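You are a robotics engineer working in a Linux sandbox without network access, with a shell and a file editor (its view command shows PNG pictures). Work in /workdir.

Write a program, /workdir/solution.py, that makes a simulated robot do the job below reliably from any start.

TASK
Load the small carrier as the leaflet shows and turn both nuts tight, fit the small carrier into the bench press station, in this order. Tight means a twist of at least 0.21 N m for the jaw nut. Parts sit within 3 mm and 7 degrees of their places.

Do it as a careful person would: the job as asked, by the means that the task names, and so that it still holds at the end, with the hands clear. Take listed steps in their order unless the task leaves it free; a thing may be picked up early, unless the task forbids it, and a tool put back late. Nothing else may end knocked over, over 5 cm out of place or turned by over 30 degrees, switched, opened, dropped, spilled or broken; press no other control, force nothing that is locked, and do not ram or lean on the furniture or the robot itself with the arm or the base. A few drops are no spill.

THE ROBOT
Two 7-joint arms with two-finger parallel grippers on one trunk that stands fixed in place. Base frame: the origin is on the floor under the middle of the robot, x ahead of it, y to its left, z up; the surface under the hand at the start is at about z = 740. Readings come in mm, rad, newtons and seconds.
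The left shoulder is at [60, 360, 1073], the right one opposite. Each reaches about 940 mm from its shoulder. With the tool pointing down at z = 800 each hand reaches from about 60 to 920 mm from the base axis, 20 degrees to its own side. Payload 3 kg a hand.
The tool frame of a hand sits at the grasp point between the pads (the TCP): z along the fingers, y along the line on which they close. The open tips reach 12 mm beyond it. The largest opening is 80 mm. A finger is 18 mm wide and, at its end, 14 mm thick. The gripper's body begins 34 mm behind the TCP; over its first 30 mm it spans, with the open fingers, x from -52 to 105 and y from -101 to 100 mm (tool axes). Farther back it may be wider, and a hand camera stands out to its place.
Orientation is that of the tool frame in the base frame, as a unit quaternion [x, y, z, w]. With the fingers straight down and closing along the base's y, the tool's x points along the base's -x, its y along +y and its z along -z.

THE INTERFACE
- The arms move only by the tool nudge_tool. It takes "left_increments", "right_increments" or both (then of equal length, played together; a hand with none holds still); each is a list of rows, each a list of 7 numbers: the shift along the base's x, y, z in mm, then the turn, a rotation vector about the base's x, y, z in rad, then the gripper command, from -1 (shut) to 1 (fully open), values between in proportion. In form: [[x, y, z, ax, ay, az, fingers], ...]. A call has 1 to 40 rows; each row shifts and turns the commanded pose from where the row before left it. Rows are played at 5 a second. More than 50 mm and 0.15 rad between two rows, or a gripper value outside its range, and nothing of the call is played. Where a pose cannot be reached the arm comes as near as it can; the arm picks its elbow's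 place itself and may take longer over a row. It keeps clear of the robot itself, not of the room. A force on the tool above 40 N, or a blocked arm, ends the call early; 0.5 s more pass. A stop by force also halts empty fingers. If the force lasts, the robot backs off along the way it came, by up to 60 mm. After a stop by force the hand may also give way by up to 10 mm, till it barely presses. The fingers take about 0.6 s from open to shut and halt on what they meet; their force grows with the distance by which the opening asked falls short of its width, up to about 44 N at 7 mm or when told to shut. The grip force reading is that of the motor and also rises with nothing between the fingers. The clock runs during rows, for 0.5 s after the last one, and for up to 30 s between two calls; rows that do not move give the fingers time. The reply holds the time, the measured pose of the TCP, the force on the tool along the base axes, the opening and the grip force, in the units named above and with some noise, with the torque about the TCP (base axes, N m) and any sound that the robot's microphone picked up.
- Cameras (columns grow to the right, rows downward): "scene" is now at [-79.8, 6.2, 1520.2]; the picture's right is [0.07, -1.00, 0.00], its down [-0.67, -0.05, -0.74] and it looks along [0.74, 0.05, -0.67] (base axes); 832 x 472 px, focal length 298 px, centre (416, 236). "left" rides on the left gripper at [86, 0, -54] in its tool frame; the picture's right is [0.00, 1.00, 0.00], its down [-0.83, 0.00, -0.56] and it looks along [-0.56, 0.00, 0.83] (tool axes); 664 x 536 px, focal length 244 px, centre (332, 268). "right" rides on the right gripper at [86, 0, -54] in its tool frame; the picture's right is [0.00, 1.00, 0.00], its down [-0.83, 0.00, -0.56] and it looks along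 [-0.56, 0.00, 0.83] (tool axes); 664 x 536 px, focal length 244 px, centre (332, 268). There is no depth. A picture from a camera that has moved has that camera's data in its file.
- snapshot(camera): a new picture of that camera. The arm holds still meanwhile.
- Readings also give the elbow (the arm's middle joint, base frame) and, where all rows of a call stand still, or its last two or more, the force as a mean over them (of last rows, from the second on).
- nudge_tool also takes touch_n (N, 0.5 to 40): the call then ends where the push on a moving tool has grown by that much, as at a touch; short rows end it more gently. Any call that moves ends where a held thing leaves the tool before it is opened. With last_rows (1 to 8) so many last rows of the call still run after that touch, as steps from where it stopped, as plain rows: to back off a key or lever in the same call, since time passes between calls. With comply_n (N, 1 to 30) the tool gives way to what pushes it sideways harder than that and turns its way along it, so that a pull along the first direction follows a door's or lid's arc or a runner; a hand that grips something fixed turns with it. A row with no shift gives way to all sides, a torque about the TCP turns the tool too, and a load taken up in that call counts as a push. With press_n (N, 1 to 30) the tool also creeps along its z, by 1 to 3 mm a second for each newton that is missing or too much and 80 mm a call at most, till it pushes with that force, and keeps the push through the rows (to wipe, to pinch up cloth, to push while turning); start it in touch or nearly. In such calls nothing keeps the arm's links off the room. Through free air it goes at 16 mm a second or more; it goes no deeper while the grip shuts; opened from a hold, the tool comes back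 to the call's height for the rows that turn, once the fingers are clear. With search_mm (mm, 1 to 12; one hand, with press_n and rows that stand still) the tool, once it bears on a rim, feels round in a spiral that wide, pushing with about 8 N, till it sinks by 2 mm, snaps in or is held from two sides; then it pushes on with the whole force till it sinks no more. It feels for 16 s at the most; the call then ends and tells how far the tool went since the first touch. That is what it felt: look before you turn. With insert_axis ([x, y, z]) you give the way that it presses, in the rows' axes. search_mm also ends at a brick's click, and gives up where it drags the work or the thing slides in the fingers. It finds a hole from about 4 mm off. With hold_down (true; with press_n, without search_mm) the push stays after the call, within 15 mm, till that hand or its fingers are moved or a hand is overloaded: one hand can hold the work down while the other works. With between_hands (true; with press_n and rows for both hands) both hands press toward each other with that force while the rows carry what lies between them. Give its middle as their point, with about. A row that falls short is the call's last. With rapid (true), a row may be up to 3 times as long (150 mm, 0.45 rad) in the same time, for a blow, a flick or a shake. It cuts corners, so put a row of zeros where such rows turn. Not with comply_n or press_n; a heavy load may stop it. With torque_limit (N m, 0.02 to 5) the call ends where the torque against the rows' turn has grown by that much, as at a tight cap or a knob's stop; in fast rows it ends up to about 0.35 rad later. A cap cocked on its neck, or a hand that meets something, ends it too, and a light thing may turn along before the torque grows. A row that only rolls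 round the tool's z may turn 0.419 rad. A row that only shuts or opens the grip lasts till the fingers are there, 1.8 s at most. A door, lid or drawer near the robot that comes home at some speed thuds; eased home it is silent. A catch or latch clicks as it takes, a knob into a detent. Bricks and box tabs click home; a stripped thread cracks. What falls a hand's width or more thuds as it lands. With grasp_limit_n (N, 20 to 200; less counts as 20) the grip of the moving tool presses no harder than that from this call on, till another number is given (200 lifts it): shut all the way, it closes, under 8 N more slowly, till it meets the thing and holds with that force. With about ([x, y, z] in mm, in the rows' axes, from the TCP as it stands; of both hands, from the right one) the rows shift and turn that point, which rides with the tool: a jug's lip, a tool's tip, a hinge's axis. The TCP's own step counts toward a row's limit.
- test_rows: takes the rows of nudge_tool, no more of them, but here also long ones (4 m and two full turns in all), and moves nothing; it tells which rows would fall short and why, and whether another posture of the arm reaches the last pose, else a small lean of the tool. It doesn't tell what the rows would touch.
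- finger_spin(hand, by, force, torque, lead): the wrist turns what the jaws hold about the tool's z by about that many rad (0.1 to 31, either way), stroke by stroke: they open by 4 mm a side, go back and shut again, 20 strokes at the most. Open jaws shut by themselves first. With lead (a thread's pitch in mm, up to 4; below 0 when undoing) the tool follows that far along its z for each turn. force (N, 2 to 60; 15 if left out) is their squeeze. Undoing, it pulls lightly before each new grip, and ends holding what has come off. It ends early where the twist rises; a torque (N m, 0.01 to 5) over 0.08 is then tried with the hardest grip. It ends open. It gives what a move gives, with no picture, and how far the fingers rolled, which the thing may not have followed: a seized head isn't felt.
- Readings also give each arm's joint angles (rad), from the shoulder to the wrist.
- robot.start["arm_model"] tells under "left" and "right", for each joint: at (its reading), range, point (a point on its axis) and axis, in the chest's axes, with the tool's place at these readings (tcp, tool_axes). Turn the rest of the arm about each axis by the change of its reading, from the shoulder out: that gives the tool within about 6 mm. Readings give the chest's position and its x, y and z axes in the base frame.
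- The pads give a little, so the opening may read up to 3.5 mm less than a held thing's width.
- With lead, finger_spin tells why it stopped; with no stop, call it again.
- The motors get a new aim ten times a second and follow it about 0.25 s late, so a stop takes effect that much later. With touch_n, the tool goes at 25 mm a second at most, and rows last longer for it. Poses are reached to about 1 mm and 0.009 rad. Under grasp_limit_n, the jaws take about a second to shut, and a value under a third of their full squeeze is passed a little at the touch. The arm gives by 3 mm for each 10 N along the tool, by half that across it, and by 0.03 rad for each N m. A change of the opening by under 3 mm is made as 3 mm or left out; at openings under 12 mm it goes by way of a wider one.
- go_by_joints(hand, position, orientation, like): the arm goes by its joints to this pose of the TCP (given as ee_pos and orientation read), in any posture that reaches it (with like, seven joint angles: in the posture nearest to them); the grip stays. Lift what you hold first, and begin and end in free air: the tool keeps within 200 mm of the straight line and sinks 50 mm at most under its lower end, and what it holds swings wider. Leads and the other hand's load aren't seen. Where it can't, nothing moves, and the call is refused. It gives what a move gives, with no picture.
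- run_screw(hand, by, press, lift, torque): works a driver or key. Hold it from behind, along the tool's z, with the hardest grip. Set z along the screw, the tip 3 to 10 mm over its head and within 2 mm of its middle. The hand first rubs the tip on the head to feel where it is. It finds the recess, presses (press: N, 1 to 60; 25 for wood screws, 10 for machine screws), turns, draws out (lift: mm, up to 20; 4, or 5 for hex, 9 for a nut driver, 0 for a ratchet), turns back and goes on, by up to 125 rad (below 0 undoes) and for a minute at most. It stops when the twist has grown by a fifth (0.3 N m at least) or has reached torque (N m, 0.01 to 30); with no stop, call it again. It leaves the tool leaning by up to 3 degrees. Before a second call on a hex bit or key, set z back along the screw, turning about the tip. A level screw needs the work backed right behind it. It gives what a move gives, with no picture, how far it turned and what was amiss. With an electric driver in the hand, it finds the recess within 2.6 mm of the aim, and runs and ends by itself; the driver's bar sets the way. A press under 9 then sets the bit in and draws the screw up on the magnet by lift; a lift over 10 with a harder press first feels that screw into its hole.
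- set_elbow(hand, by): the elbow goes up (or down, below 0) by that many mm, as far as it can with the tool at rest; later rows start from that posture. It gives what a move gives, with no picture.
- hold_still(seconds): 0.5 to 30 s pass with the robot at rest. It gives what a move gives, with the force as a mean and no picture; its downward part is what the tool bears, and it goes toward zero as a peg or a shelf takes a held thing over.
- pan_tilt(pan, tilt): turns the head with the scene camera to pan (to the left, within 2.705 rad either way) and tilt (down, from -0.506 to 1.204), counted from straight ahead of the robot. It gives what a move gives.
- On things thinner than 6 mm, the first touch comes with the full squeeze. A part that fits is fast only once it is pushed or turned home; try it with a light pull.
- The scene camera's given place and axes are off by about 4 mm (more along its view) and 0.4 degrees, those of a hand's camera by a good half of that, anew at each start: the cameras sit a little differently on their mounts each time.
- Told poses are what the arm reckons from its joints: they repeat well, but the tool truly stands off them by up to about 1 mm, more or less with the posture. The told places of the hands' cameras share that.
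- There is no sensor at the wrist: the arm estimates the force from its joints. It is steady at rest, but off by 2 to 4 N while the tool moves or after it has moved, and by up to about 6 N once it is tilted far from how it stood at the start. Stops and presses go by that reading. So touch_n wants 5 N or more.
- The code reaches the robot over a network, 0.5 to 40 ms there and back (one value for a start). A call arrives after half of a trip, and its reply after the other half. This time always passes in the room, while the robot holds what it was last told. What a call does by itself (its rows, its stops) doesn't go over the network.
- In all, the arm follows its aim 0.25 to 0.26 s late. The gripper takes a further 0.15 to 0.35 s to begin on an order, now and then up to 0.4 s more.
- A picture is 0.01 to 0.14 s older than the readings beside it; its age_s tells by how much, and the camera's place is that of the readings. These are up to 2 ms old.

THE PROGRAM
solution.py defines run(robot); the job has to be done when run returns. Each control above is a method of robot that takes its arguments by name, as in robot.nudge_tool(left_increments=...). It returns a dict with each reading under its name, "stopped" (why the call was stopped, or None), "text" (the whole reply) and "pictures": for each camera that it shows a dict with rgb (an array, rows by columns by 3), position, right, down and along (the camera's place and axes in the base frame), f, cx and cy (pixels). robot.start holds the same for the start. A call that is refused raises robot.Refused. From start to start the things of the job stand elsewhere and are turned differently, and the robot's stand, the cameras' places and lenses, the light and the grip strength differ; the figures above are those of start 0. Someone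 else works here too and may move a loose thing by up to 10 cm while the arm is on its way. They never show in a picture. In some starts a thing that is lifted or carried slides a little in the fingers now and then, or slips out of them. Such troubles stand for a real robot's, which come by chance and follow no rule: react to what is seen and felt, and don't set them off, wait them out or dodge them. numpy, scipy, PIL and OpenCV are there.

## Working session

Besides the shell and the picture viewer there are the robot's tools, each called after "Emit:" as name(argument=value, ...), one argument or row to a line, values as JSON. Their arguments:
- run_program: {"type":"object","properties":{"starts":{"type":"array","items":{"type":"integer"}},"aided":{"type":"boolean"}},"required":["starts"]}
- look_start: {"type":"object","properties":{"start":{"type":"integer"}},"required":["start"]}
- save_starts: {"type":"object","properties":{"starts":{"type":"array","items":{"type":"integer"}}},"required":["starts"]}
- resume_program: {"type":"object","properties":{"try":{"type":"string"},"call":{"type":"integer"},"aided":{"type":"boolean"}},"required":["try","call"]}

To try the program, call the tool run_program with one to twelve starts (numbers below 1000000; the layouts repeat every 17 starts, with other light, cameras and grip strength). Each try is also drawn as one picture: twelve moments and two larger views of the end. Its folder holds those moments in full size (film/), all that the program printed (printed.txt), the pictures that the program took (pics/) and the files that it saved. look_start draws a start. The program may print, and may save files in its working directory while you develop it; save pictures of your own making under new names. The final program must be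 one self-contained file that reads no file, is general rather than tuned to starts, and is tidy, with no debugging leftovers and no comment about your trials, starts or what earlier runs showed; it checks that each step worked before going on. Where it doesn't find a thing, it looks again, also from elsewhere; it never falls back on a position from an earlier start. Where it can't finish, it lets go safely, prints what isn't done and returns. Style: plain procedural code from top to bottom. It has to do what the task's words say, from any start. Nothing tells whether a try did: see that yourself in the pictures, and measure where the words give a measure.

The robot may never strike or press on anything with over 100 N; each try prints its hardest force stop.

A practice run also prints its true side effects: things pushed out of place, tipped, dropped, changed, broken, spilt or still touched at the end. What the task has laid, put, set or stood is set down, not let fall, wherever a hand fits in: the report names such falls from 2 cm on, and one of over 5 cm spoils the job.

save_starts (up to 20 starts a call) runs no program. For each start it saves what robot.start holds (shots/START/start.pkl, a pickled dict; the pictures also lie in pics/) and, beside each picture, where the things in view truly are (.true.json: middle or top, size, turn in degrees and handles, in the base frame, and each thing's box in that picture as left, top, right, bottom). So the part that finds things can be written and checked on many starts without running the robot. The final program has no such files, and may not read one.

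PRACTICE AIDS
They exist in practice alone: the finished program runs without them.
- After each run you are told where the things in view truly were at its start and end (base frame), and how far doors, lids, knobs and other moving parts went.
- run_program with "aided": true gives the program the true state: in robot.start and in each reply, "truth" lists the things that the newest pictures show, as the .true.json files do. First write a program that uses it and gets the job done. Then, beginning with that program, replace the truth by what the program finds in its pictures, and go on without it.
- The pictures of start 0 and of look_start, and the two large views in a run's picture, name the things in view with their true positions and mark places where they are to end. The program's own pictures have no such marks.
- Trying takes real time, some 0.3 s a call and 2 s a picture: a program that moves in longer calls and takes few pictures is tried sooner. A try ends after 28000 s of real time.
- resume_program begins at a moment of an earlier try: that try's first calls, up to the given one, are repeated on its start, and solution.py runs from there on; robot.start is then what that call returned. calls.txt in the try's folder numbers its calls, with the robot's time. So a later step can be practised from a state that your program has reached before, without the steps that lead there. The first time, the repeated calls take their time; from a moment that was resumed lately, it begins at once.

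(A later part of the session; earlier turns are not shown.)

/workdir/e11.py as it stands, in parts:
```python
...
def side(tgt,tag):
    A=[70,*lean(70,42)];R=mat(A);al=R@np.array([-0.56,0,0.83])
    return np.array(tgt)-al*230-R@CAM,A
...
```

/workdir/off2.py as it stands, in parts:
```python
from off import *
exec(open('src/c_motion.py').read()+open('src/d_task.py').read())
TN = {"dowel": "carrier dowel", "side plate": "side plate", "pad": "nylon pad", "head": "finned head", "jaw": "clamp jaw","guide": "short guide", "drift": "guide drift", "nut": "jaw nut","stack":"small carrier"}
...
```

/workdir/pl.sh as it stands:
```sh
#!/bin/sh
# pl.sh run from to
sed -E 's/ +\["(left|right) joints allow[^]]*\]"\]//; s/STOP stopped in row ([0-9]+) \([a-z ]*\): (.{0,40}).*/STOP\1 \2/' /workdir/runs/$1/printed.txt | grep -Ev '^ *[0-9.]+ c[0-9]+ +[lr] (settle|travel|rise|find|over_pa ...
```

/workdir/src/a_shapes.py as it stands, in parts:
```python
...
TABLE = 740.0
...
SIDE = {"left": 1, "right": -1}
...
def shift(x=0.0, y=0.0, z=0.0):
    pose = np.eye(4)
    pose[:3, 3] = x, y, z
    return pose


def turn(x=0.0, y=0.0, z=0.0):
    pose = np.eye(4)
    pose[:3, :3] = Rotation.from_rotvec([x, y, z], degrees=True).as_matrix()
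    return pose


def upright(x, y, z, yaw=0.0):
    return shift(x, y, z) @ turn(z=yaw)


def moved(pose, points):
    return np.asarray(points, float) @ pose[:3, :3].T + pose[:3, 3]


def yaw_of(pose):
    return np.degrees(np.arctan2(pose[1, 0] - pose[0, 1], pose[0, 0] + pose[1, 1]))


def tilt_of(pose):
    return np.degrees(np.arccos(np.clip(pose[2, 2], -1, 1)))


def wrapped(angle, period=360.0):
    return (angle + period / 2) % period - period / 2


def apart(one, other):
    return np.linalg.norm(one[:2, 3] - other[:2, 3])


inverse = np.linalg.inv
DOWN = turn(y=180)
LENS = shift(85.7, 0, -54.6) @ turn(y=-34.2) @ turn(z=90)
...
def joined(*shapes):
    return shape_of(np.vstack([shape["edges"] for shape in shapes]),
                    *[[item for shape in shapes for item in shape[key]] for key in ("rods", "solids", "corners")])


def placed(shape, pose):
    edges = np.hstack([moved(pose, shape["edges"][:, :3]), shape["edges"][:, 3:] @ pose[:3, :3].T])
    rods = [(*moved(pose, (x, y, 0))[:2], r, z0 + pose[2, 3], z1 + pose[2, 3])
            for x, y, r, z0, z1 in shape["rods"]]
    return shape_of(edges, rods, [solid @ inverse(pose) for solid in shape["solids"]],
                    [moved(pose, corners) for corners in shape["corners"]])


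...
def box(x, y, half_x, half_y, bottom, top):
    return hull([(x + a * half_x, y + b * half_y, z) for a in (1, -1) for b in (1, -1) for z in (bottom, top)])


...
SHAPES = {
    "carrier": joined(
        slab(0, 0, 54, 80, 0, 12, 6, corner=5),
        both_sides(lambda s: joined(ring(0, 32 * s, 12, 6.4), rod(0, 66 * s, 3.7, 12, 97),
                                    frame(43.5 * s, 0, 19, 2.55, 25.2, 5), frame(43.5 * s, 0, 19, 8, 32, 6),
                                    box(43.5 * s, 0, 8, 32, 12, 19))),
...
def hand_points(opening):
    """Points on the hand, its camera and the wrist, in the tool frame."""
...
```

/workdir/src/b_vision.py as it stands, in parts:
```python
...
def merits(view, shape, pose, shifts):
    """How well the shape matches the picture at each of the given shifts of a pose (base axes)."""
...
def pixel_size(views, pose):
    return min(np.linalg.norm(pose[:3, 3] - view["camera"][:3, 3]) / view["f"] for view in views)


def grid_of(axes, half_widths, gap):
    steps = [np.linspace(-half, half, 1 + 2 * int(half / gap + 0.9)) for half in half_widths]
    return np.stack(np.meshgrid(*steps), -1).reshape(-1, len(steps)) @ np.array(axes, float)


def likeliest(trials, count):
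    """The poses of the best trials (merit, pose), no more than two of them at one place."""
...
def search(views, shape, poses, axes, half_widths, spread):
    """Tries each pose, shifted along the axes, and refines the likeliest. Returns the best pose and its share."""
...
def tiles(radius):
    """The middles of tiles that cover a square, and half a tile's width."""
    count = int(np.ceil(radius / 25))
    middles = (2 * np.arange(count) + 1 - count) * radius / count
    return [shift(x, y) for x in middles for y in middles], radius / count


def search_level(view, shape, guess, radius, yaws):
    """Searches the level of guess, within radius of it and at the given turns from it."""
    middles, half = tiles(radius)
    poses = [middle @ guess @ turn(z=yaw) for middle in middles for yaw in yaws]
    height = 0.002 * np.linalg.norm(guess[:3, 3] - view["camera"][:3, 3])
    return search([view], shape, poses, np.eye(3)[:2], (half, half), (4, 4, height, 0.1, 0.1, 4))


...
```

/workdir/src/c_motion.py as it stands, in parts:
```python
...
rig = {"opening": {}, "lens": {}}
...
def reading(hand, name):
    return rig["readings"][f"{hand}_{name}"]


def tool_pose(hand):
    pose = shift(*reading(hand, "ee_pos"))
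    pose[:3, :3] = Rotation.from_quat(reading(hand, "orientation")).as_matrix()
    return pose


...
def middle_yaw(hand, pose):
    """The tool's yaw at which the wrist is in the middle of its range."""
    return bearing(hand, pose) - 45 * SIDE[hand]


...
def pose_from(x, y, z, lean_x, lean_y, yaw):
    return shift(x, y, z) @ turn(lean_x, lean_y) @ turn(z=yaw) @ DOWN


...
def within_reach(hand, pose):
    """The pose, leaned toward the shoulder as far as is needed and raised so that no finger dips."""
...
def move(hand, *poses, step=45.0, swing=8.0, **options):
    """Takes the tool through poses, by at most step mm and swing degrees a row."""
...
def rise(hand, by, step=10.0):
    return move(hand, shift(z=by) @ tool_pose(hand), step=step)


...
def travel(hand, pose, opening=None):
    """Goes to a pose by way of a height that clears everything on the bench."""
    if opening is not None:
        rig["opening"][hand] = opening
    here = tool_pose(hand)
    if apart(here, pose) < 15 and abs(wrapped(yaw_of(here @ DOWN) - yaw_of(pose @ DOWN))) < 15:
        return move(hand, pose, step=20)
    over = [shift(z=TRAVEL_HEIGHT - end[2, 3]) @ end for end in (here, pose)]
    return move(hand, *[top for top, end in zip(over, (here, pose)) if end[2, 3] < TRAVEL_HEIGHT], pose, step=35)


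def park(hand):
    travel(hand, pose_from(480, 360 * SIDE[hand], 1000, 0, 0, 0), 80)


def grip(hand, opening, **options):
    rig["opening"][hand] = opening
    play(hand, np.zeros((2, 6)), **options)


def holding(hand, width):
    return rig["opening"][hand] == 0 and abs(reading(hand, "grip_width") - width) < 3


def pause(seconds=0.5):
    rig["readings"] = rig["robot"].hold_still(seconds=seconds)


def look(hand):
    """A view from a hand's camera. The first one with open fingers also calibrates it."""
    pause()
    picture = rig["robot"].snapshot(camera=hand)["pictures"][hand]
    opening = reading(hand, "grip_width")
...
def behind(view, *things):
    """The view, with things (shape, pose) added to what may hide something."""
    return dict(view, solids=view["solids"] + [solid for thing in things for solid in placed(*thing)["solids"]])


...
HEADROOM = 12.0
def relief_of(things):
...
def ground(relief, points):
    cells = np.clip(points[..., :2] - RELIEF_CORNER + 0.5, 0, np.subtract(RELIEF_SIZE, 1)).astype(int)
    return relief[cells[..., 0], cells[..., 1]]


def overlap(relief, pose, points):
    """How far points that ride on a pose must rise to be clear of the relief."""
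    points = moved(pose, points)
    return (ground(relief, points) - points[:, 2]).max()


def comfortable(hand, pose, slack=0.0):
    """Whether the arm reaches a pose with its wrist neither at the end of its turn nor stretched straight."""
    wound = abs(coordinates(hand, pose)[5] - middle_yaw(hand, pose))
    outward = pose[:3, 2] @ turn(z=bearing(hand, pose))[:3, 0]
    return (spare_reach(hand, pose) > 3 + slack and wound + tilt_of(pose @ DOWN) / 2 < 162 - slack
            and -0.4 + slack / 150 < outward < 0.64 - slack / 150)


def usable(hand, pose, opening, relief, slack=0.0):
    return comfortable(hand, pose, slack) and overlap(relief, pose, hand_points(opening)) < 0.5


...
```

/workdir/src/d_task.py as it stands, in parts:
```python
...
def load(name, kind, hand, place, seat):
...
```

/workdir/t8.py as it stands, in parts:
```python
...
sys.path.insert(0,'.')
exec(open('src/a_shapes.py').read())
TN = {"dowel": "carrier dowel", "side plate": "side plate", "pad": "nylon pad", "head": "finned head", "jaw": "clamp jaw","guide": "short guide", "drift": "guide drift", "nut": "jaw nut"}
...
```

View /workdir/runs/020_start25/film.png

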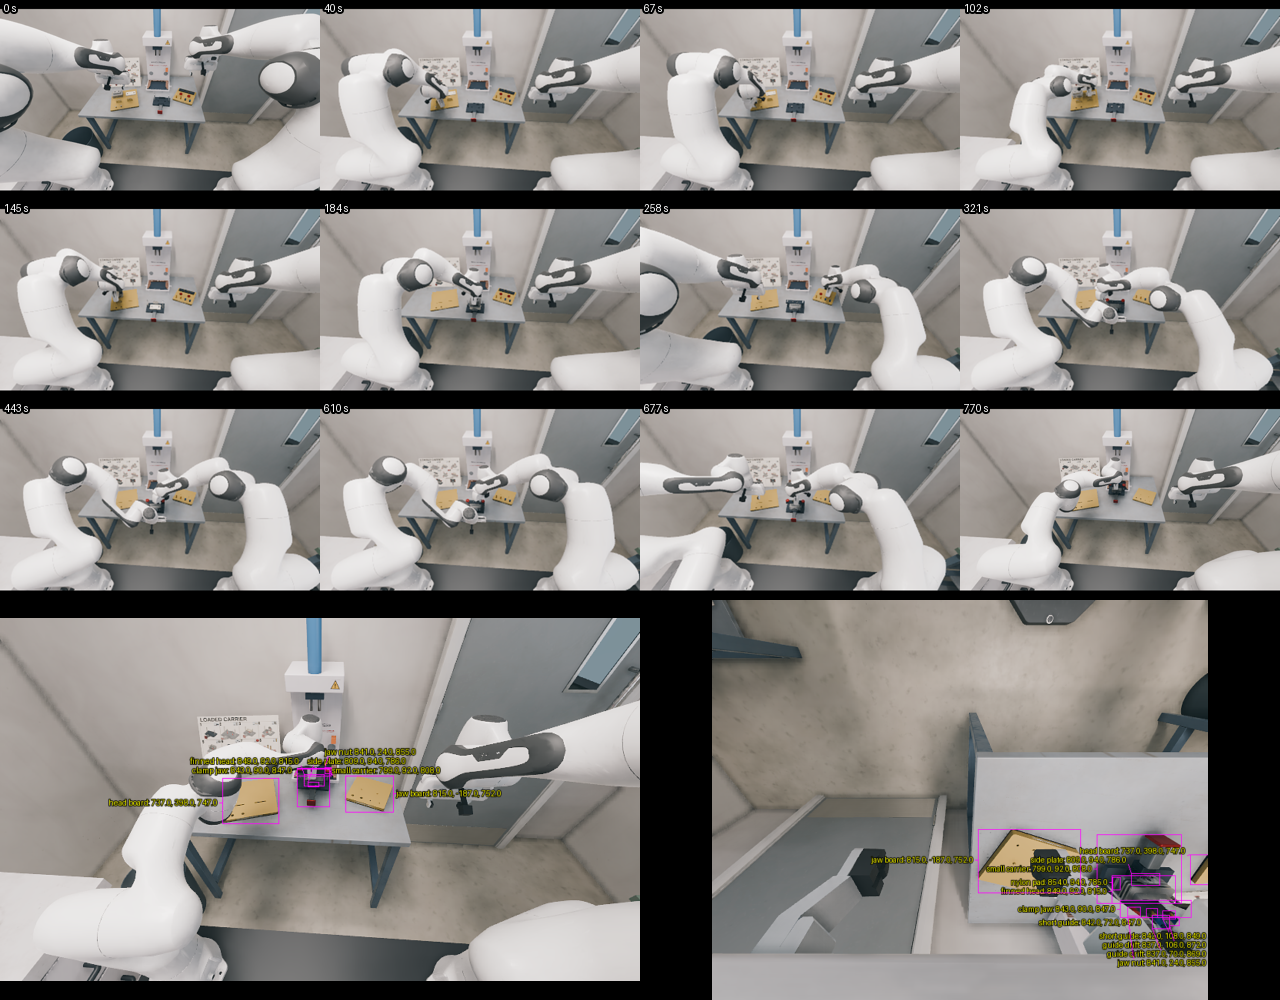

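```bash
cd /workdir && cat shots/0/pics/*scene*.true.json | python -c "
import json,sys
d=json.load(sys.stdin)
for t in d['things']: print(t)
"; ls runs/020_start25/film; tail -40 runs/020_start25/printed.txt | cut -c1-220
```

```text
{'name': 'small carrier', 'centre': [701.0, 57.0, 789.0], 'size': [160.0, 207.0, 98.0], 'yaw': -58.0, 'tilt': 0, 'foot_top_z': [740.0, 838.0], 'handles': [[650.0, 25.0, 763.0]], 'box': [387, 218, 438, 272]}
{'name': 'carrier dowel', 'centre': [657.0, 482.0, 757.0], 'size': [12.0, 12.0, 26.0], 'yaw': -95.0, 'tilt': 0, 'foot_top_z': [744.0, 770.0]}
{'name': 'side plate', 'centre': [715.0, 452.0, 767.0], 'size': [50.0, 5.0, 46.0], 'yaw': -95.0, 'tilt': 0, 'foot_top_z': [744.0, 790.0], 'box': [306, 234, 320, 242]}
{'name': 'carrier dowel', 'centre': [654.0, 437.0, 757.0], 'size': [12.0, 12.0, 26.0], 'yaw': -95.0, 'tilt': 0, 'foot_top_z': [744.0, 770.0]}
{'name': 'side plate', 'centre': [707.0, 352.0, 767.0], 'size': [50.0, 5.0, 46.0], 'yaw': -95.0, 'tilt': 0, 'foot_top_z': [744.0, 790.0], 'box': [332, 235, 346, 245]}
{'name': 'nylon pad', 'centre': [811.0, 332.0, 758.0], 'size': [96.0, 52.0, 8.0], 'yaw': -95.0, 'tilt': 0, 'foot_top_z': [754.0, 762.0], 'box': [338, 219, 365, 231]}
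{'name': 'finned head', 'centre': [821.0, 456.0, 781.0], 'size': [96.0, 78.0, 54.0], 'yaw': -95.0, 'tilt': 0, 'foot_top_z': [754.0, 808.0], 'box': [305, 217, 336, 230]}
{'name': 'clamp jaw', 'centre': [803.0, -202.0, 763.0], 'size': [160.0, 36.0, 10.0], 'yaw': -89.0, 'tilt': 0, 'foot_top_z': [758.0, 768.0], 'box': [466, 228, 509, 238]}
{'name': 'short guide', 'centre': [675.0, -137.0, 764.0], 'size': [12.0, 12.0, 40.0], 'yaw': -89.0, 'tilt': 0, 'foot_top_z': [744.0, 784.0]}
{'name': 'guide drift', 'centre': [676.0, -225.0, 761.0], 'size': [16.0, 16.0, 33.0], 'yaw': -89.0, 'tilt': 0, 'foot_top_z': [745.0, 778.0], 'box': [495, 253, 501, 260]}
{'name': 'short guide', 'centre': [675.0, -181.0, 764.0], 'size': [12.0, 12.0, 40.0], 'yaw': -89.0, 'tilt': 0, 'foot_top_z': [744.0, 784.0]}
{'name': 'guide drift', 'centre': [676.0, -269.0, 761.0], 'size': [16.0, 16.0, 33.0], 'yaw': -89.0, 'tilt': 0, 'foot_top_z': [745.0, 778.0]}
{'name': 'jaw nut', 'centre': [735.0, -162.0, 765.0], 'size': [30.0, 30.0, 15.0], 'yaw': -89.0, 'tilt': 0, 'foot_top_z': [758.0, 773.0], 'box': [474, 240, 483, 247]}
{'name': 'jaw nut', 'centre': [736.0, -242.0, 765.0], 'size': [30.0, 30.0, 15.0], 'yaw': -89.0, 'tilt': 0, 'foot_top_z': [758.0, 773.0], 'box': [496, 241, 505, 248]}
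{'name': 'bench press station', 'top': [910.0, 90.0, 770.0], 'size': [164.0, 211.0], 'yaw': -90.0}
{'name': 'jaw board', 'centre': [741.0, -202.0, 752.0], 'size': [190.0, 190.0, 24.0], 'yaw': -89.0, 'tilt': 0, 'foot_top_z': [740.0, 764.0], 'box': [462, 227, 520, 269]}
00_0s.png
01_40s.png
02_67s.png
03_102s.png
04_145s.png
05_184s.png
06_258s.png
07_321s.png
08_443s.png
09_610s.png
10_677s.png
11_770s.png
 742.1 c494 gripped [639.2, 90.3, 827.4] [0.4, 0.1, -0.7] [-0.09, 0.06, 0.03] 35.7 26.7 ([640.0, 89.0, 819.0], [814.0, 824.0], 0)
 743.8 c496 up [639.4, 90.3, 842.5] [1.5, 0.4, -18.7] [-0.02, -0.18, 0.04] 36.0 26.9 ([640.0, 89.0, 833.0], [824.0, 841.0], 3)
 746.4 c498 wait [638.8, 90.6, 842.3] [1.0, 0.0, -17.8] [0.03, -0.2, -0.05] 36.0 26.7 ([639.0, 90.0, 832.0], [823.0, 842.0], 4)
 748.9 c500 wait [638.8, 90.5, 842.3] [1.0, 0.0, -17.8] [0.02, -0.2, -0.05] 36.0 27.2 ([639.0, 89.0, 832.0], [823.0, 842.0], 4)
 751.4 c502 wait [638.8, 90.6, 842.3] [1.1, 0.0, -17.8] [0.01, -0.2, -0.05] 36.0 27.1 ([639.0, 89.0, 832.0], [823.0, 842.0], 4)
 752.7 c504 go [660.1, 90.6, 842.0] [0.2, 0.9, -17.7] [-0.09, -0.08, 0.21] 36.0 26.8 ([660.0, 90.0, 832.0], [822.0, 842.0], 4)
 753.9 c506 go [679.1, 91.3, 841.9] [0.2, 2.3, -17.8] [-0.26, -0.14, 0.18] 36.0 27.6 ([680.0, 90.0, 832.0], [821.0, 842.0], 4)
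 755.1 c508 go [699.6, 91.0, 841.7] [-0.4, -0.3, -18.5] [-0.07, -0.16, 0.05] 36.0 27.2 ([700.0, 90.0, 832.0], [821.0, 843.0], 5)
 756.3 c510 go [719.4, 91.0, 841.7] [0.4, 0.5, -18.3] [-0.13, -0.06, -0.04] 36.0 27.1 ([720.0, 90.0, 831.0], [820.0, 843.0], 5)
 758.6 c512 tilted [780.5, 90.9, 858.3] [0.8, 0.2, -18.8] [-0.21, 0.08, 0.02] 35.7 26.3 ([783.0, 90.0, 847.0], [834.0, 861.0], 11)
 761.1 c514 wait [780.4, 91.2, 858.4] [0.2, 0.1, -18.6] [-0.17, 0.12, -0.02] 35.7 27.2 ([783.0, 90.0, 847.0], [834.0, 861.0], 11)
 763.6 c516 wait [780.4, 91.2, 858.4] [0.2, 0.2, -18.6] [-0.18, 0.11, -0.02] 35.7 26.8 ([783.0, 90.0, 847.0], [834.0, 861.0], 11)
 766.1 c518 wait [780.4, 91.2, 858.4] [0.2, 0.1, -18.6] [-0.17, 0.11, -0.02] 35.7 27.4 ([783.0, 90.0, 847.0], [833.0, 861.0], 11)
 767.4 c520 go [800.5, 90.4, 857.0] [0.0, -0.2, -18.0] [0.04, 0.06, -0.06] 35.7 27.2 ([803.0, 90.0, 846.0], [832.0, 860.0], 11)
 769.3 c522 go [821.2, 91.2, 858.2] [0.8, 0.9, -17.4] [-0.22, 0.24, -0.13] 35.7 26.9 ([823.0, 90.0, 847.0], [833.0, 861.0], 12)
 770.5 c524 go [840.4, 90.9, 857.8] [0.1, -0.1, -17.9] [-0.19, 0.16, -0.02] 35.7 27.2 ([843.0, 90.0, 847.0], [833.0, 860.0], 11)
 770.5 c524 RETURNED
```

```bash
cd /workdir && ls runs/018_start25/pics/*.png | tail -8; ls runs/017_start1/pics/*.png | tail -5; ./pl.sh 017_start1 | tail -30; ./pl.sh 018_start25 | tail -30
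```

```text
runs/018_start25/pics/520_right.png
runs/018_start25/pics/528_right.png
runs/018_start25/pics/536_right.png
runs/018_start25/pics/540_left.png
runs/018_start25/pics/553_left.png
runs/018_start25/pics/554_left.png
runs/018_start25/pics/555_right.png
runs/018_start25/pics/556_scene.png
runs/017_start1/pics/463_right.png
runs/017_start1/pics/475_right.png
runs/017_start1/pics/484_left.png
runs/017_start1/pics/485_right.png
runs/017_start1/pics/486_scene.png
 580.2 c414    r tighten {} [641.5  24.6 839.2] F [0.3, -0.5, 0.4] Tz -0.06 w 47.8 0.0
 582.4 c417   #417 follow_carrier stack (640.8 90.7 739.7 y0.3 t0.2) share 0.80 | true-est [-0.4 -0.3] z [740.0, 838.0] yaw 0.0 tilt 0
 582.4 c417   #417 around_nut nut (642.0 25.7 824.2 y0.3 t0.1) share 0.85 | true-est [-1.  -0.7] z [824.0, 839.0] yaw 218.0 tilt 0
 585.3 c419    r tighten {'grasp_limit_n': 34} [641.2  24.7 838.4] F [0.3, -0.1, -1.5] Tz -0.05 w 28.6 33.3
 586.1 c420    r tighten {'torque_limit': 0.28} [641.3  24.8 838.8] F [1.5, 1.0, 0.8] Tz -0.17 w 28.7 33.3 STOP2 the torque grew by the amount asked; the
 587.0 c421    r tighten {} [641.2  24.7 838.9] F [0.0, 0.1, 1.4] Tz 0.36 w 28.8 34.1
 588.0 c422    r tighten {} [641.1  24.8 839.1] F [-0.8, 0.9, 0.0] Tz 0.25 w 29.0 34.2
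 588.9 c423    r tighten {} [641.2  24.8 839.1] F [0.7, 0.3, 0.0] Tz 0.16 w 29.2 34.2
 589.8 c424    r tighten {} [641.2  24.9 839.1] F [1.0, -0.5, -0.2] Tz 0.11 w 29.0 34.0
 590.7 c425    r tighten {} [641.3  24.8 839.1] F [0.5, 1.5, -0.1] Tz 0.04 w 28.6 33.7
 592.1 c426    r tighten {} [641.3  24.8 839.1] F [0.2, 1.4, -0.1] Tz 0.01 w 47.6 0.1
 593.8 c429   #429 follow_carrier stack (640.9 90.6 739.9 y0.3 t0.2) share 0.79 | true-est [-0.5 -0.2] z [740.0, 838.0] yaw 0.0 tilt 0
 593.8 c429   #429 around_nut nut (642.0 25.6 824.4 y0.3 t0.1) share 0.75 | true-est [-1.  -0.6] z [824.0, 839.0] yaw 218.0 tilt 0
 596.1 c430    r tighten {'grasp_limit_n': 34} [641.2  24.7 838.5] F [-0.5, -0.1, 0.0] Tz 0.01 w 28.7 32.8
 596.9 c431    r tighten {'torque_limit': 0.28} [641.4  24.7 838.2] F [0.5, 0.5, 0.5] Tz -0.16 w 28.8 33.7 STOP2 the torque grew by the amount asked; the
 597.8 c432    r tighten {} [641.4  24.7 838.2] F [1.2, 0.3, 0.4] Tz 0.32 w 29.0 34.0
 598.7 c433    r tighten {} [641.3  24.6 838.2] F [0.6, 0.5, 0.3] Tz 0.24 w 29.2 34.3
 599.7 c434    r tighten {} [641.4  24.6 838.2] F [0.5, 0.1, 0.0] Tz 0.11 w 29.2 34.4
 600.6 c435    r tighten {} [641.5  24.7 838.1] F [0.3, -0.1, -0.4] Tz 0.18 w 29.2 34.2
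 601.5 c436    r tighten {} [641.6  24.7 838.1] F [-0.5, 0.9, -0.4] Tz 0.0 w 28.8 33.9
 602.9 c437    r tighten {} [641.6  24.7 838.1] F [-0.6, 1.0, -0.5] Tz -0.09 w 47.8 0.0
Traceback (most recent call last):
  File "solution.py", line 835, in tighten_nuts
    tighten(name)
    ~~~~~~~^^^^^^
  File "solution.py", line 1004, in outer
    return inner(*a, **k)
  File "solution.py", line 825, in tighten
    raise RuntimeError(f"the {name} does not get tight")
RuntimeError: the right nut does not get tight
 704.1 c467 == load right drift drift
 709.5 c470   #470 over_part drift (729.6 -225.4 745.2 y158.4 t0.1) share 0.91 | true-est [0.4 1.4] z [745.0, 778.0] yaw -22.0 tilt 0
 712.0 c472    r pick {'touch_n': 8} [ 730.1 -225.   776.8] F [1.5, 1.1, 2.4] Tz 0.06 w 32.0 0.1  
 713.3 c473    r pick {} [ 730.  -225.   776.5] F [1.2, 1.5, 2.5] Tz 0.05 w 15.0 26.4  
 718.6 c477   #477 seen_in_hand drift (639.7 71.3 851.2 y179.2 t0.5) share 0.74 | true-est [0.3 0.7] z [851.0, 884.0] yaw -1.0 tilt 0
 718.6 c477   #477 seen_in_hand drift (639.6 70.4 851.4 y179.2 t1.8) share 0.74 | true-est [0.4 1.6] z [851.0, 884.0] yaw -1.0 tilt 0
 718.6 c477   #477 follow_carrier stack (639.5 89.0 739.6 y-1.0 t0.1) share 0.84 | true-est [-0.1  0. ] z [740.0, 838.0] yaw -1.0 tilt 0
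 722.0 c480    sunk err [ 0.3 -0.1  0.5  0.  -0.4  0.2]
 723.7 c481    r insert {'touch_n': 7} [639.6  71.3 858.5] F [0.2, 1.2, 5.7] Tz 0.06 w 15.0 26.7  
 724.8 c482    r load {} [639.6  71.1 856.4] F [1.5, 1.4, 2.0] Tz 0.02 w 25.8 0.1  
 727.1 c485   #485 follow_carrier stack (639.4 89.0 739.3 y-0.8 t0.1) share 0.83 | true-est [0.1 0.3] z [740.0, 838.0] yaw -1.0 tilt 0
 727.1 c485   #485 seated drift (639.8 70.7 826.7 y179.2 t0.7) share 0.93 | true-est [-0.8  0.3] z [827.0, 860.0] yaw -1.0 tilt 0
 727.1 c485 == fit_into_press
 731.9 c486 == carry_to_press
 736.2 c489   #489 follow_carrier stack (638.8 89.7 740.1 y-0.6 t0.4) share 0.78 | true-est [0.5 0.1] z [740.0, 838.0] yaw -1.0 tilt 0
 740.0 c491    l carry_to_press {'touch_n': 6} [639.   90.2 826. ] F [-0.4, 0.4, -0.1] Tz 0.06 w 52.0 0.0 STOP  the force on the tool changed by as much as  
 742.1 c493    l carry_to_press {} [639.3  90.1 827.6] F [0.4, 0.1, -0.7] Tz 0.03 w 35.7 27.4  
 750.0 c495    l carry_to_press {} [840.1  89.8 859.6] F [1.1, 0.5, 0.5] Tz 0.09 w 0.0 21.2 STOP  the held thing left the tool; the commanded  
 751.8 c496    l carry_to_press {'touch_n': 12} [840.2  89.9 854.4] F [0.7, 0.8, 0.5] Tz 0.01 w 0.0 20.8 STOP  the force on the tool changed by as much as  
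 753.3 c497    l carry_to_press {} [840.8  90.4 856.1] F [2.4, 0.8, 3.1] Tz 0.07 w 52.0 0.0  
 758.8 c501   #501 seen_at_press stack (839.9 89.8 763.3 y3.7 t10.9) share 0.32 | true-est [-3.1  4.3] z [738.0, 860.0] yaw 0.0 tilt 7
Traceback (most recent call last):
  File "solution.py", line 1034, in outer
    return inner(*a, **k)
  File "solution.py", line 931, in fit_into_press
    seen_at_press()
    ~~~~~~~~~~~~~^^
  File "solution.py", line 900, in seen_at_press
    raise RuntimeError("the carrier can't be seen clearly")
RuntimeError: the carrier can't be seen clearly
```

View /workdir/runs/018_start25/pics/553_left.png

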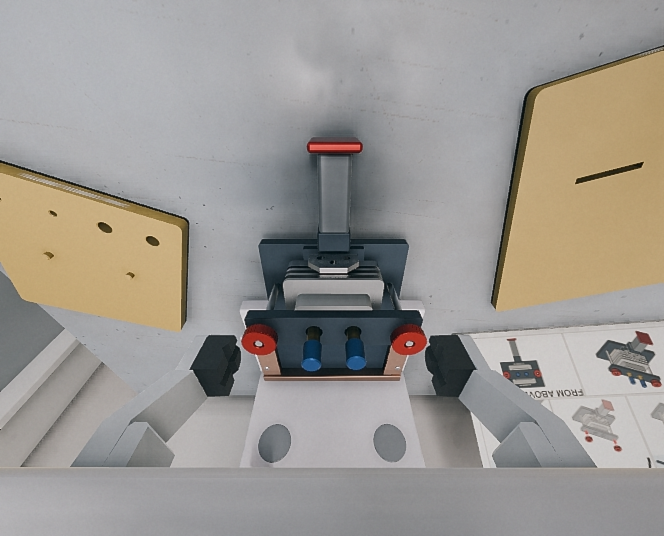

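```bash
cd /workdir && for r in 012 013 014 015 016; do echo == $r; tail -n 14 runs/${r}_start1/printed.txt | cut -c1-200; done
```

```text
== 012
     > strokes: 4
     > stopped: the twist at the wrist rose to the torque asked for
   truth jaw nut [641.0, 167.0, 832.0] 154.0 tilt 0 [825.0, 840.0]
   truth jaw nut [640.0, 35.0, 831.0] 159.0 tilt 0 [824.0, 839.0]
   truth clamp jaw [641.0, 102.0, 819.0] -91.0 tilt 1 [813.0, 825.0]
   truth small carrier [591.0, 102.0, 789.0] -90.0 tilt 0 [740.0, 838.0]
spin 18 r t 782.1 [639.7  35.4 840.3] [20.39 -0.1   0.56] F [0.5, -0.8, -0.7] T [0.17, -0.03, -0.15] w 44.6 0.1 the twist at the wrist rose to the torque asked for
     > fingers rolled: 0.035
     > strokes: 2
     > stopped: the twist at the wrist rose to the torque asked for
   truth jaw nut [641.0, 167.0, 832.0] 154.0 tilt 0 [825.0, 840.0]
   truth jaw nut [640.0, 35.0, 831.0] 156.0 tilt 0 [824.0, 839.0]
   truth clamp jaw [641.0, 101.0, 819.0] -91.0 tilt 1 [813.0, 825.0]
   truth small carrier [591.0, 102.0, 789.0] -91.0 tilt 0 [740.0, 838.0]
== 013
   truth guide drift [641.0, 84.0, 843.0] -91.0 tilt 0 [827.0, 860.0]
   truth guide drift [641.0, 84.0, 843.0] -91.0 tilt 0 [827.0, 860.0]
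   truth small carrier [591.0, 102.0, 789.0] -91.0 tilt 0 [740.0, 838.0]
go l t 977.2 [521.4 102.  899.5] [ -0.7   -0.04 -24.96] F [-1.9, 0.2, 3.0] T [-0.19, -0.09, 0.02] w 55.9 0.0 
go l t 978.4 [531.4 102.  806. ] [ -0.94  -0.32 -24.96] F [-0.2, 0.9, 1.2] T [-0.36, 0.3, 0.02] w 55.9 0.1 
go l t 981.9 [551.3 102.7 762.6] [ -0.94  -0.2  -24.96] F [-1.3, -1.4, 2.3] T [0.13, -0.02, -0.11] w 55.9 0.1 
grip l t 983.4 [551.4 102.7 762.6] [ -1.06  -0.35 -24.95] F [-3.1, 0.0, 2.6] T [-0.22, -0.3, -0.2] w 27.8 33.8 
go l t 986.0 [552.6 102.6 779.8] [ -0.94  -0.43 -24.48] F [-0.2, -1.3, -7.4] T [0.01, 0.41, -0.17] w 28.0 34.3 
   truth small carrier [595.0, 103.0, 801.0] -91.0 tilt 7 [740.0, 862.0]
   truth small carrier [595.0, 103.0, 801.0] -91.0 tilt 7 [740.0, 863.0]
 l t 990.6 [552.6 102.8 780.5] [ -0.94  -0.43 -24.59] F [0.4, -2.0, -5.5] T [0.05, 0.05, -0.25] w 28.0 33.9 
go l t 992.6 [552.6 103.  804.7] [ -0.94  -0.32 -24.48] F [1.1, -1.1, -9.9] T [-0.17, 0.3, -0.3] w 28.0 34.4 
   truth small carrier [599.0, 103.0, 817.0] -91.0 tilt 17 [740.0, 894.0]
 l t 993.6 [552.4 102.9 804.6] [ -0.94  -0.32 -24.6 ] F [1.5, -1.9, -8.4] T [-0.15, 0.45, -0.18] w 28.0 34.5 
== 014
grip l t 801.7 [531. 103. 763.] [-1.03  0.    0.23] F [1.3, -0.1, 1.2] T [-0.03, -0.05, 0.02] w 50.0 0.0 
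   settle 3 [-0.1   0.09  0.2 ] cmd-off [-0.89  0.34  0.4 ]
go l t 808.0 [574.5 102.3 765.3] [-0.92 -0.07 -8.15] F [-0.1, -1.0, 0.1] T [0.1, 0.06, -0.05] w 44.0 0.1 
go l t 817.4 [574.4 101.9 765.4] [ -0.96  -0.52 -34.8 ] F [2.7, -1.4, 1.1] T [0.03, 0.59, -0.41] w 44.0 0.1 
   truth small carrier [591.0, 103.0, 789.0] -91.0 tilt 0 [740.0, 838.0]
grip l t 820.0 [574.4 102.  765.4] [ -0.96  -0.64 -34.8 ] F [-1.3, -1.3, 1.1] T [0.0, 0.76, -0.62] w 32.0 33.3 
go l t 821.5 [576.  101.6 777.4] [ -0.96  -0.75 -34.43] F [0.9, -1.7, -10.1] T [-0.3, 0.57, -0.19] w 31.9 34.1 
   truth small carrier [595.0, 102.0, 799.0] -91.0 tilt 6 [740.0, 858.0]
 l t 822.6 [576.  101.7 777.4] [ -0.96  -0.64 -34.44] F [0.3, -2.3, -9.5] T [-0.29, 0.58, -0.15] w 31.9 34.7 
go l t 825.0 [575.6 101.4 800.6] [ -0.96  -0.51 -33.6 ] F [2.0, 0.1, -12.0] T [-0.28, 1.17, -0.07] w 31.9 33.9 
   truth small carrier [599.0, 102.0, 817.0] -91.0 tilt 17 [740.0, 895.0]
 l t 826.0 [575.9 101.4 800.9] [ -0.96  -0.51 -33.46] F [1.5, -0.4, -12.5] T [-0.23, 1.3, -0.15] w 31.9 33.3 
   truth small carrier [599.0, 102.0, 817.0] -91.0 tilt 17 [740.0, 895.0]
 l t 832.6 [575.9 101.4 800.9] [ -0.96  -0.51 -33.46] F [1.7, -0.3, -12.5] T [-0.24, 1.26, -0.13] w 31.9 33.7 
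== 015
grip l t 834.1 [745.3  89.8 767.3] [  0.     0.23 -25.18] F [-1.1, -1.7, 1.8] T [0.13, -0.19, 0.14] w 28.0 33.9 
   truth small carrier [799.0, 91.0, 804.0] -90.0 tilt 10 [738.0, 870.0]
go l t 837.7 [747.   90.  792.1] [ -0.23  -0.03 -14.7 ] F [-0.2, 1.0, -4.7] T [-0.26, 0.47, -0.13] w 28.0 34.0 
   truth small carrier [806.0, 91.0, 819.0] -90.0 tilt 0 [770.0, 868.0]
 l t 838.7 [747.   89.9 792.3] [ -0.23  -0.03 -14.7 ] F [0.5, 0.1, -6.1] T [0.27, 0.38, 0.31] w 28.0 33.5 
go l t 841.8 [806.9  89.2 794.1] [  0.     0.23 -20.28] F [-2.5, 1.3, -7.7] T [-0.71, 0.31, -0.48] w 28.0 34.2 
   truth small carrier [867.0, 91.0, 820.0] -90.0 tilt 1 [770.0, 870.0]
 l t 842.9 [806.9  89.3 794.1] [  0.     0.23 -20.28] F [-2.4, 0.5, -7.8] T [-0.73, 0.26, -0.51] w 28.0 33.6 
go l t 846.0 [852.9  90.4 792.7] [  0.     0.35 -25.18] F [-14.6, 5.0, -5.8] T [-0.89, 0.29, -0.4] w 28.0 34.0 
   truth small carrier [912.0, 92.0, 819.0] -90.0 tilt 0 [770.0, 868.0]
 l t 847.1 [852.9  90.4 792.7] [ -0.12   0.44 -25.18] F [-14.5, 5.6, -5.7] T [-0.85, 0.3, -0.43] w 28.0 34.0 
grip l t 849.5 [852.8  90.2 792.7] [  0.     0.46 -25.41] F [1.1, -0.4, 2.8] T [-0.05, 0.25, -0.12] w 50.0 0.0 
go l t 850.4 [826.8  89.8 852.1] [  0.     0.46 -25.41] F [1.6, -0.3, 0.7] T [-0.12, 0.39, -0.3] w 50.0 0.1 
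   truth small carrier [912.0, 92.0, 819.0] -90.0 tilt 0 [770.0, 868.0]
== 016
221.0 0.32 0.29 [-1.5, 3.3, -0.3] nut 122 824 car -124 566 138 jaw [814.0, 824.0]
217.8 0.45 0.31 [-2.3, -0.9, 1.3] nut 122 824 car -124 566 138 jaw [814.0, 824.0]
214.8 0.18 0.03 [0.9, 2.7, -0.4] nut 122 824 car -124 566 138 jaw [814.0, 824.0]
211.9 0.12 0.1 [-1.8, 3.7, 0.3] nut 122 824 car -124 566 138 jaw [814.0, 824.0]
open [-0.13, 0.0, -0.11] nut 122 824 car -124 566 138 jaw [814.0, 824.0]
   settle 3 [0.64 0.54 0.8 ] cmd-off [0.82 0.88 0.2 ]
start [-0.13, -0.17, 0.03] nut -125 824 car -124 566 138 jaw [814.0, 824.0]
226.8 0.09 0.05 [-0.5, 0.9, 0.4] nut -125 824 car -124 566 138 jaw [814.0, 824.0]
223.5 -0.18 -0.24 [1.7, 1.0, 0.8] nut -125 824 car -124 566 138 jaw [814.0, 824.0]
220.7 0.09 -0.06 [1.6, 0.5, 0.5] nut -125 824 car -124 566 138 jaw [814.0, 824.0]
218.0 0.31 0.21 [0.3, -4.4, 0.6] nut -125 824 car -125 566 138 jaw [814.0, 824.0]
215.2 0.36 0.09 [3.4, 3.2, 0.1] nut -127 824 car -126 566 141 jaw [814.0, 824.0]
212.2 0.34 0.22 [2.3, -4.0, -0.2] nut -129 824 car -128 565 143 jaw [814.0, 824.0]
open [0.04, 0.09, -0.05] nut -129 824 car -128 565 144 jaw [814.0, 824.0]
```

```bash
cd /workdir && python - <<'EOF'
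import re
s=open('src/c_motion.py').read()
s=s.replace('''    here = tool_pose(hand)
    if apart(here, pose) < 15 and abs(wrapped(yaw_of(here @ DOWN) - yaw_of(pose @ DOWN))) < 15:
        return move(hand, pose, step=20)
''','''    here = tool_pose(hand)
    if alike(here, pose, 15, 15):
        return move(hand, pose, step=20)
''')
s=s.replace('''def park(hand):
    travel(hand, pose_from(480, 360 * SIDE[hand], 1000, 0, 0, 0), 80)
''','''def park(hand):
    aside = pose_from(480, 360 * SIDE[hand], 1000, 0, 0, 0)
    if apart(tool_pose(hand), aside) > 10:
        travel(hand, aside, 80)


def make_way_for(hand):
    park("left" if hand == "right" else "right")
''')
s=s.replace('''def holding(hand, width):
    return rig["opening"][hand] == 0 and abs(reading(hand, "grip_width") - width) < 3
''','''def holding(hand, width):
    return rig["opening"][hand] == 0 and abs(reading(hand, "grip_width") - width + 0.6) < 3


def let_go(hand):
    """Opens the fingers, after setting down whatever is still between them."""
    width = reading(hand, "grip_width")
    if rig["opening"][hand] == 0 and width > 2:
        move(hand, shift(z=TABLE + 12 - tool_pose(hand)[2, 3]) @ tool_pose(hand), step=5, touch_n=7)
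        grip(hand, min(80, width + 11))
    rise(hand, 35)
''')
open('src/c_motion.py','w').write(s)
s=open('src/a_shapes.py').read()
s=s.replace('''inverse = np.linalg.inv
''','''def alike(one, other, distance, angle):
    between = Rotation.from_matrix(one[:3, :3].T @ other[:3, :3])
    return apart(one, other) < distance and np.degrees(between.magnitude()) < angle


inverse = np.linalg.inv
''')
open('src/a_shapes.py','w').write(s)
EOF
cat > src/d_task.py <<'EOF'


# ---------------------------------------------------------------- the job's things
# A part is gripped across its own x, with the camera on the side of its y.
# body: half x, half y, bottom and top of what the fingers close on; grip: the TCP over the part's bottom;
# entry: how far over its seat it first meets the stack; rest: how far over it the hand lets go;
# fallen: the turns at which it comes to rest when it doesn't stand.

LYING, FLAT, UPSIDE_DOWN = turn(x=90), turn(z=-90) @ turn(y=90), turn(x=180)
PARTS = {
    "dowel": dict(body=(6, 6, 0, 26.4), grip=(0, 0, 23), entry=9, rest=0, fallen=[LYING]),
    "pad": dict(body=(26, 48, 0, 8), grip=(0, 5, 13), entry=17, rest=5.5, fallen=[]),
    "side plate": dict(body=(2.7, 25, 0, 34), grip=(0, 0, 41), entry=16, rest=0, fallen=[FLAT]),
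    "head": dict(body=(23, 35.8, 37, 54), grip=(0, 0, 50), entry=29, rest=0, fallen=[]),
    "jaw": dict(body=(18, 80, 0, 10), grip=(0, 0, 13), entry=24, rest=0, fallen=[]),
    "nut": dict(body=(15, 15, 5.6, 14.6), grip=(0, 0, 13.5), entry=7, rest=0, fallen=[LYING, turn(x=38), UPSIDE_DOWN]),
    "guide": dict(body=(5.8, 5.8, 0, 40), grip=(0, 0, 38), entry=24, rest=0, fallen=[LYING]),
    "drift": dict(body=(7.7, 7.7, 13, 33), grip=(0, 0, 27), entry=13, rest=0, fallen=[LYING, UPSIDE_DOWN]),
}
ROUND = ("dowel", "nut", "guide", "drift")
REVERSIBLE = ("dowel", "guide")
BOARDS = {"left": "head board", "right": "jaw board"}

# The leaflet's order: name, kind, hand, place on that hand's board, seat in the carrier (x, y, z, yaw).
STACK = [
    ("left dowel", "dowel", "left", (-105, 30, 4), (0, 32, 3, 20)),
    ("right dowel", "dowel", "left", (-105, 75, 4), (0, -32, 3, 160)),
    ("nylon pad", "pad", "left", (60, -62, 14), (0, 0, 12, 0)),
    ("far side plate", "side plate", "left", (-45, -50, 4), (43.5, 0, 3, 0)),
    ("near side plate", "side plate", "left", (-45, 50, 4), (-43.5, 0, 3, 0)),
    ("finned head", "head", "left", (60, 62, 14), (0, 0, 20, 0)),
    ("clamp jaw", "jaw", "right", (62, 0, 18), (0, 0, 74, 180)),
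    ("left nut", "nut", "right", (-5.5, -40, 18), (0, 66, 91, 180)),
    ("right nut", "nut", "right", (-5.5, 40, 18), (0, -66, 91, 180)),
]
TOOLS = [
    ("left guide", "guide", "right", (-65, 66, 4), (0, 18, 60, 180)),
    ("right guide", "guide", "right", (-65, 22, 4), (0, -18, 60, 180)),
    ("left drift", "drift", "right", (-65, -22, 5), (0, 18, 87, 180)),
    ("right drift", "drift", "right", (-65, -66, 5), (0, -18, 87, 180)),
]
NUTS = ["left nut", "right nut"]
JAW_AT_NUTS = 31.0
JAW_TOP = 84.0
PITCH = 1.25
TWIST = 0.28
BED, BED_EDGE = 30.0, -73.5
TOWER = box(50, 0, 90, 110, BED, 600)

ACROSS = turn(z=-90) @ DOWN
TIPPING = shift(z=16) @ ACROSS @ turn(y=52)
BY_BLOCK = shift(-66, 0, 25) @ DOWN
BY_BAR = shift(-107, 0, 24.5) @ turn(y=-20) @ DOWN
BY_CAP = shift(-151, 0, 28) @ turn(y=-30) @ DOWN
BY_JAW = shift(0, 0, 86) @ ACROSS
WIDER, LOOSE = 18.0, 11.0

bench = {}      # the poses of the press, the boards and the carrier
waiting = {}    # the parts on the boards: kind, board and place on it
loaded = {}     # the parts in the carrier: kind and seat
held = {}       # the part in the fingers: kind, width and pose in the tool frame


def stack(without=None):
    """The shape of the carrier with what has been loaded."""
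    return joined(SHAPES["carrier"],
                  *[placed(SHAPES[kind], seat) for name, (kind, seat) in loaded.items() if name != without])


def things():
    """What stands on the bench, as shapes with their poses."""
    return ([(stack(), bench["carrier"]), (TOWER, bench["press"])]
            + [(SHAPES[name], bench[name]) for name in ("press", *BOARDS.values())]
            + [(SHAPES[kind], bench[board] @ place) for kind, board, place in waiting.values()])


def width_of(kind):
    return 2 * PARTS[kind]["body"][0]


def corners_of(kind):
    return np.vstack(SHAPES[kind]["corners"])


def middle_of(kind, pose):
    return shift(*moved(pose, (0, 0, corners_of(kind)[:, 2].max() / 2)))


def usual_grasp(kind):
    return shift(*PARTS[kind]["grip"]) @ ACROSS


def spun(kind, pose):
    """The pose, and those turned about the part's own z in which it looks the same."""
    return [pose @ turn(z=spin) for spin in sorted(range(-150, 181, 30 if kind in ROUND else 330), key=abs)
            ] if kind in ROUND else [pose, pose @ turn(z=180)]


def equals(kind, pose):
    """All poses in which a part looks the same."""
    reverse = pose @ shift(z=PARTS[kind]["body"][3]) @ UPSIDE_DOWN
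    return spun(kind, pose) + (spun(kind, reverse) if kind in REVERSIBLE else [])


def resting(kind, stance):
    """A part's pose when it rests at that turn with its middle over the origin."""
    x, y, _ = middle_of(kind, stance)[:3, 3]
    return shift(-x, -y, -moved(stance, corners_of(kind))[:, 2].min()) @ stance


# ---------------------------------------------------------------- finding things

def overviews(hand, guess):
    """Views from above of the surroundings of a pose, each from another place."""
    for aside_x, aside_y in ((0, 0), (-70, 80), (-70, -80), (-130, 0)):
        x, y = min(guess[0, 3] - 30, 690) + aside_x, guess[1, 3] + aside_y
        travel(hand, within_reach(hand, pose_from(x, y, 975, 0, 14, 0)), 80)
        yield look(hand)


def find(hand, name):
    """Finds the press, a board or the carrier, standing level within 150 mm of where it is thought to be."""
    shape, least = (stack(), 0.55) if name == "carrier" else (SHAPES[name], 0.85 if name == "jaw board" else 0.75)
    for view in overviews(hand, bench[name]):
        pose, share = search_level(view, shape, bench[name], 150, range(-44, 45, 4))
        if share > least:
            bench[name] = upright(*pose[:2, 3], TABLE, yaw_of(pose))
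            return
    raise RuntimeError(f"the {name} was not found")


def survey():
    for hand, name, x, y in (("right", "jaw board", 720, -180), ("left", "head board", 720, 360),
                             ("left", "press", 940, 90), ("left", "carrier", 720, 90)):
        if name != "jaw board":
            park("right")
        bench[name] = upright(x, y, TABLE)
        find(hand, name)
    for name, kind, hand, place, seat in STACK + TOOLS:
        waiting[name] = (kind, BOARDS[hand], upright(*place, seat[3]))


def follow_carrier(view, without=None):
    """Brings the carrier's pose up to date from a close view. Returns whether it was seen."""
    pose, share = search_level(view, stack(without), bench["carrier"], 6, (-2, 0, 2))
    if share > 0.5:
        bench["carrier"] = upright(*pose[:2, 3], TABLE, yaw_of(pose))
    return share > 0.5


def over_carrier(hand, place, opening):
    """Takes the open hand to a place given in the carrier's axes, and makes sure that the carrier is there."""
    for _ in range(5):
        before = bench["carrier"]
        travel(hand, within_reach(hand, before @ place), opening)
        if not follow_carrier(look(hand)):
            find(hand, "carrier")
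        elif apart(before @ place, bench["carrier"] @ place) < 4:
            move(hand, within_reach(hand, shift(z=-4) @ bench["carrier"] @ place), step=5)
            return
    raise RuntimeError("the carrier can't be seen clearly")


def over_part(hand, kind, pose):
    """Takes the open hand over a standing part. Returns its pose as seen from there, or None if it isn't seen."""
    for _ in range(4):
        travel(hand, within_reach(hand, shift(z=32) @ pose @ usual_grasp(kind)), width_of(kind) + WIDER)
        seen, share = search_level(behind(look(hand), *things()), SHAPES[kind], pose, 14,
                                   [0] if kind in ROUND else range(-9, 10, 3))
        if share < 0.6:
            return None
        seen = upright(*seen[:2, 3], pose[2, 3], yaw_of(pose if kind in ROUND else seen))
        if apart(seen, pose) < 5:
            return seen
        pose = seen
    return None


def twins(kind):
    """The middles of the other parts of a kind."""
    return ([middle_of(kind, bench[board] @ place) for other, board, place in waiting.values() if other == kind]
            + [middle_of(kind, bench["carrier"] @ seat) for other, seat in loaded.values() if other == kind])


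def sightings(views, kind, centre, relief):
    """The poses within 100 mm of a place at which a part is likeliest to be resting."""
    rests = [turn(z=yaw) @ resting(kind, stance) for stance in [np.eye(4)] + PARTS[kind]["fallen"]
             for yaw in ([0] if kind in ROUND and abs(stance[2, 2]) > 0.99 else
                         range(0, 360, 10) if stance[2, 2] < 0.99 and kind not in REVERSIBLE else range(0, 180, 6))]
    middles, half = tiles(100)
    together, alone = [], []
    for middle in middles:
        place = middle @ upright(*centre[:2, 3], TABLE)
        shifts = grid_of(np.eye(3)[:2], (half, half), 2 * pixel_size(views, place))
        shifts[:, 2] = ground(relief, moved(place, shifts)) - TABLE
        free = np.all([np.linalg.norm((moved(place, shifts) - twin[:3, 3])[:, :2], axis=1) > 9
                       for twin in twins(kind)], axis=0)
        for rest in rests:
            merit = free * np.array([merits(view, SHAPES[kind], place @ rest, shifts) for view in views])
            for trials, score in [(together, merit.mean(0))] + [(alone, single) for single in merit]:
                trials.append((score.max(), shift(*shifts[score.argmax()]) @ place @ rest))
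    return likeliest(together, 10) + likeliest(alone, 5)


def refine(views, kind, pose, leans):
    """The best match of a part near a pose, at any of the given leans from it, and its share."""
    middle = middle_of(kind, pose)
    poses = [middle @ turn(x, y, z) @ inverse(middle) @ pose for x in leans for y in leans for z in (-7, 0, 7)]
    pose, share = search(views, SHAPES[kind], poses, np.eye(3), (5, 5, 8), (3, 3, 3, 8, 8, 8))
    if any(np.linalg.norm((middle_of(kind, pose) - twin)[:3, 3]) < 8 for twin in twins(kind)):
        return pose, 0.0
    return pose, share


def close_views(hand, middle, relief):
    """Views of a place from near by and from three sides."""
    for wound in (-120, 0, 120):
        above = within_reach(hand, pose_from(*middle[:2, 3], middle[2, 3] + 60, 0, 0, middle_yaw(hand, middle) + wound))
        higher = max(0, overlap(relief, above, hand_points(80)) + HEADROOM)
        if higher < 100:
            travel(hand, shift(z=higher) @ above, 80)
            yield behind(look(hand), *things())


def hand_for(hand, pose):
    """The given hand, or the other one where the pose lies well on that one's side."""
    hand = "left" if pose[1, 3] > 165 else "right" if pose[1, 3] < -150 else hand
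    make_way_for(hand)
    return hand


def find_loose(hand, name, kind, lost, guesses):
    """Finds a part that has fallen or been moved, beginning where it was lost."""
    for thing in ("carrier", *BOARDS.values()):
        if apart(bench[thing], lost) < 250:
            find(hand_for(hand, bench[thing]), thing)
    relief = relief_of(things())
    elsewhere = [bench["press"] @ shift(x, y) for x in (-350, -160) for y in range(-320, 631, 190)]
    for centre in [lost] + sorted(elsewhere, key=lambda centre: apart(centre, lost)):
        views = [view for _, view in zip(range(3), overviews(hand_for(hand, centre), centre))]
        poses = sightings(views, kind, centre, relief) + [guess for guess in guesses() if apart(guess, centre) < 150]
        views = [behind(view, *things()) for view in views]
        found = sorted((refine(views, kind, pose, (-30, -15, 0, 15, 30)) for pose in poses), key=lambda found: -found[1])
        checked = []
        for pose, share in found:
            middle = middle_of(kind, pose)
            if share < 0.45 or len(checked) == 3 or any(apart(middle, other) < 15 for other in checked):
                continue
            checked.append(middle)
            views = list(close_views(hand_for(hand, middle), middle, relief))
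            if views:
                pose, share = refine(views, kind, pose, (-8, 0, 8))
                if share > 0.65:
                    return pose
    raise RuntimeError(f"the {name} was not found")


# ---------------------------------------------------------------- choosing a grip

def seat_for(hand, seat, relief):
    """The seat, turned so that the hand fits there with the part as it is held, or None."""
    kind = held["kind"]
    as_usual = alike(inverse(held["pose"]), usual_grasp(kind), 6, 8)
    for place in spun(kind, seat):
        tool = bench["carrier"] @ place @ inverse(held["pose"])
        if as_usual and comfortable(hand, tool):
            return place
        if tilt_of(tool @ DOWN) < 54 and usable(hand, tool, held["width"] + LOOSE, relief, 5):
            return place
    return None


def stance_for(ground_relief):
    """The pose in which the held part can be set down, standing if that can be, and the grasp to follow; or None."""
    kind = held["kind"]
    for stance, then in zip([np.eye(4)] + PARTS[kind]["fallen"][:1], (usual_grasp(kind), TIPPING)):
        poses = equals(kind, resting(kind, stance))
        pose = min(poses, key=lambda pose: tilt_of(pose @ inverse(held["pose"]) @ DOWN))
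        tool = pose @ inverse(held["pose"])
        if tilt_of(tool @ DOWN) < 54 and moved(tool, hand_points(held["width"]))[:, 2].min() > 0.3:
            return pose, then
    return None
EOF
```

```text
(no output)
```

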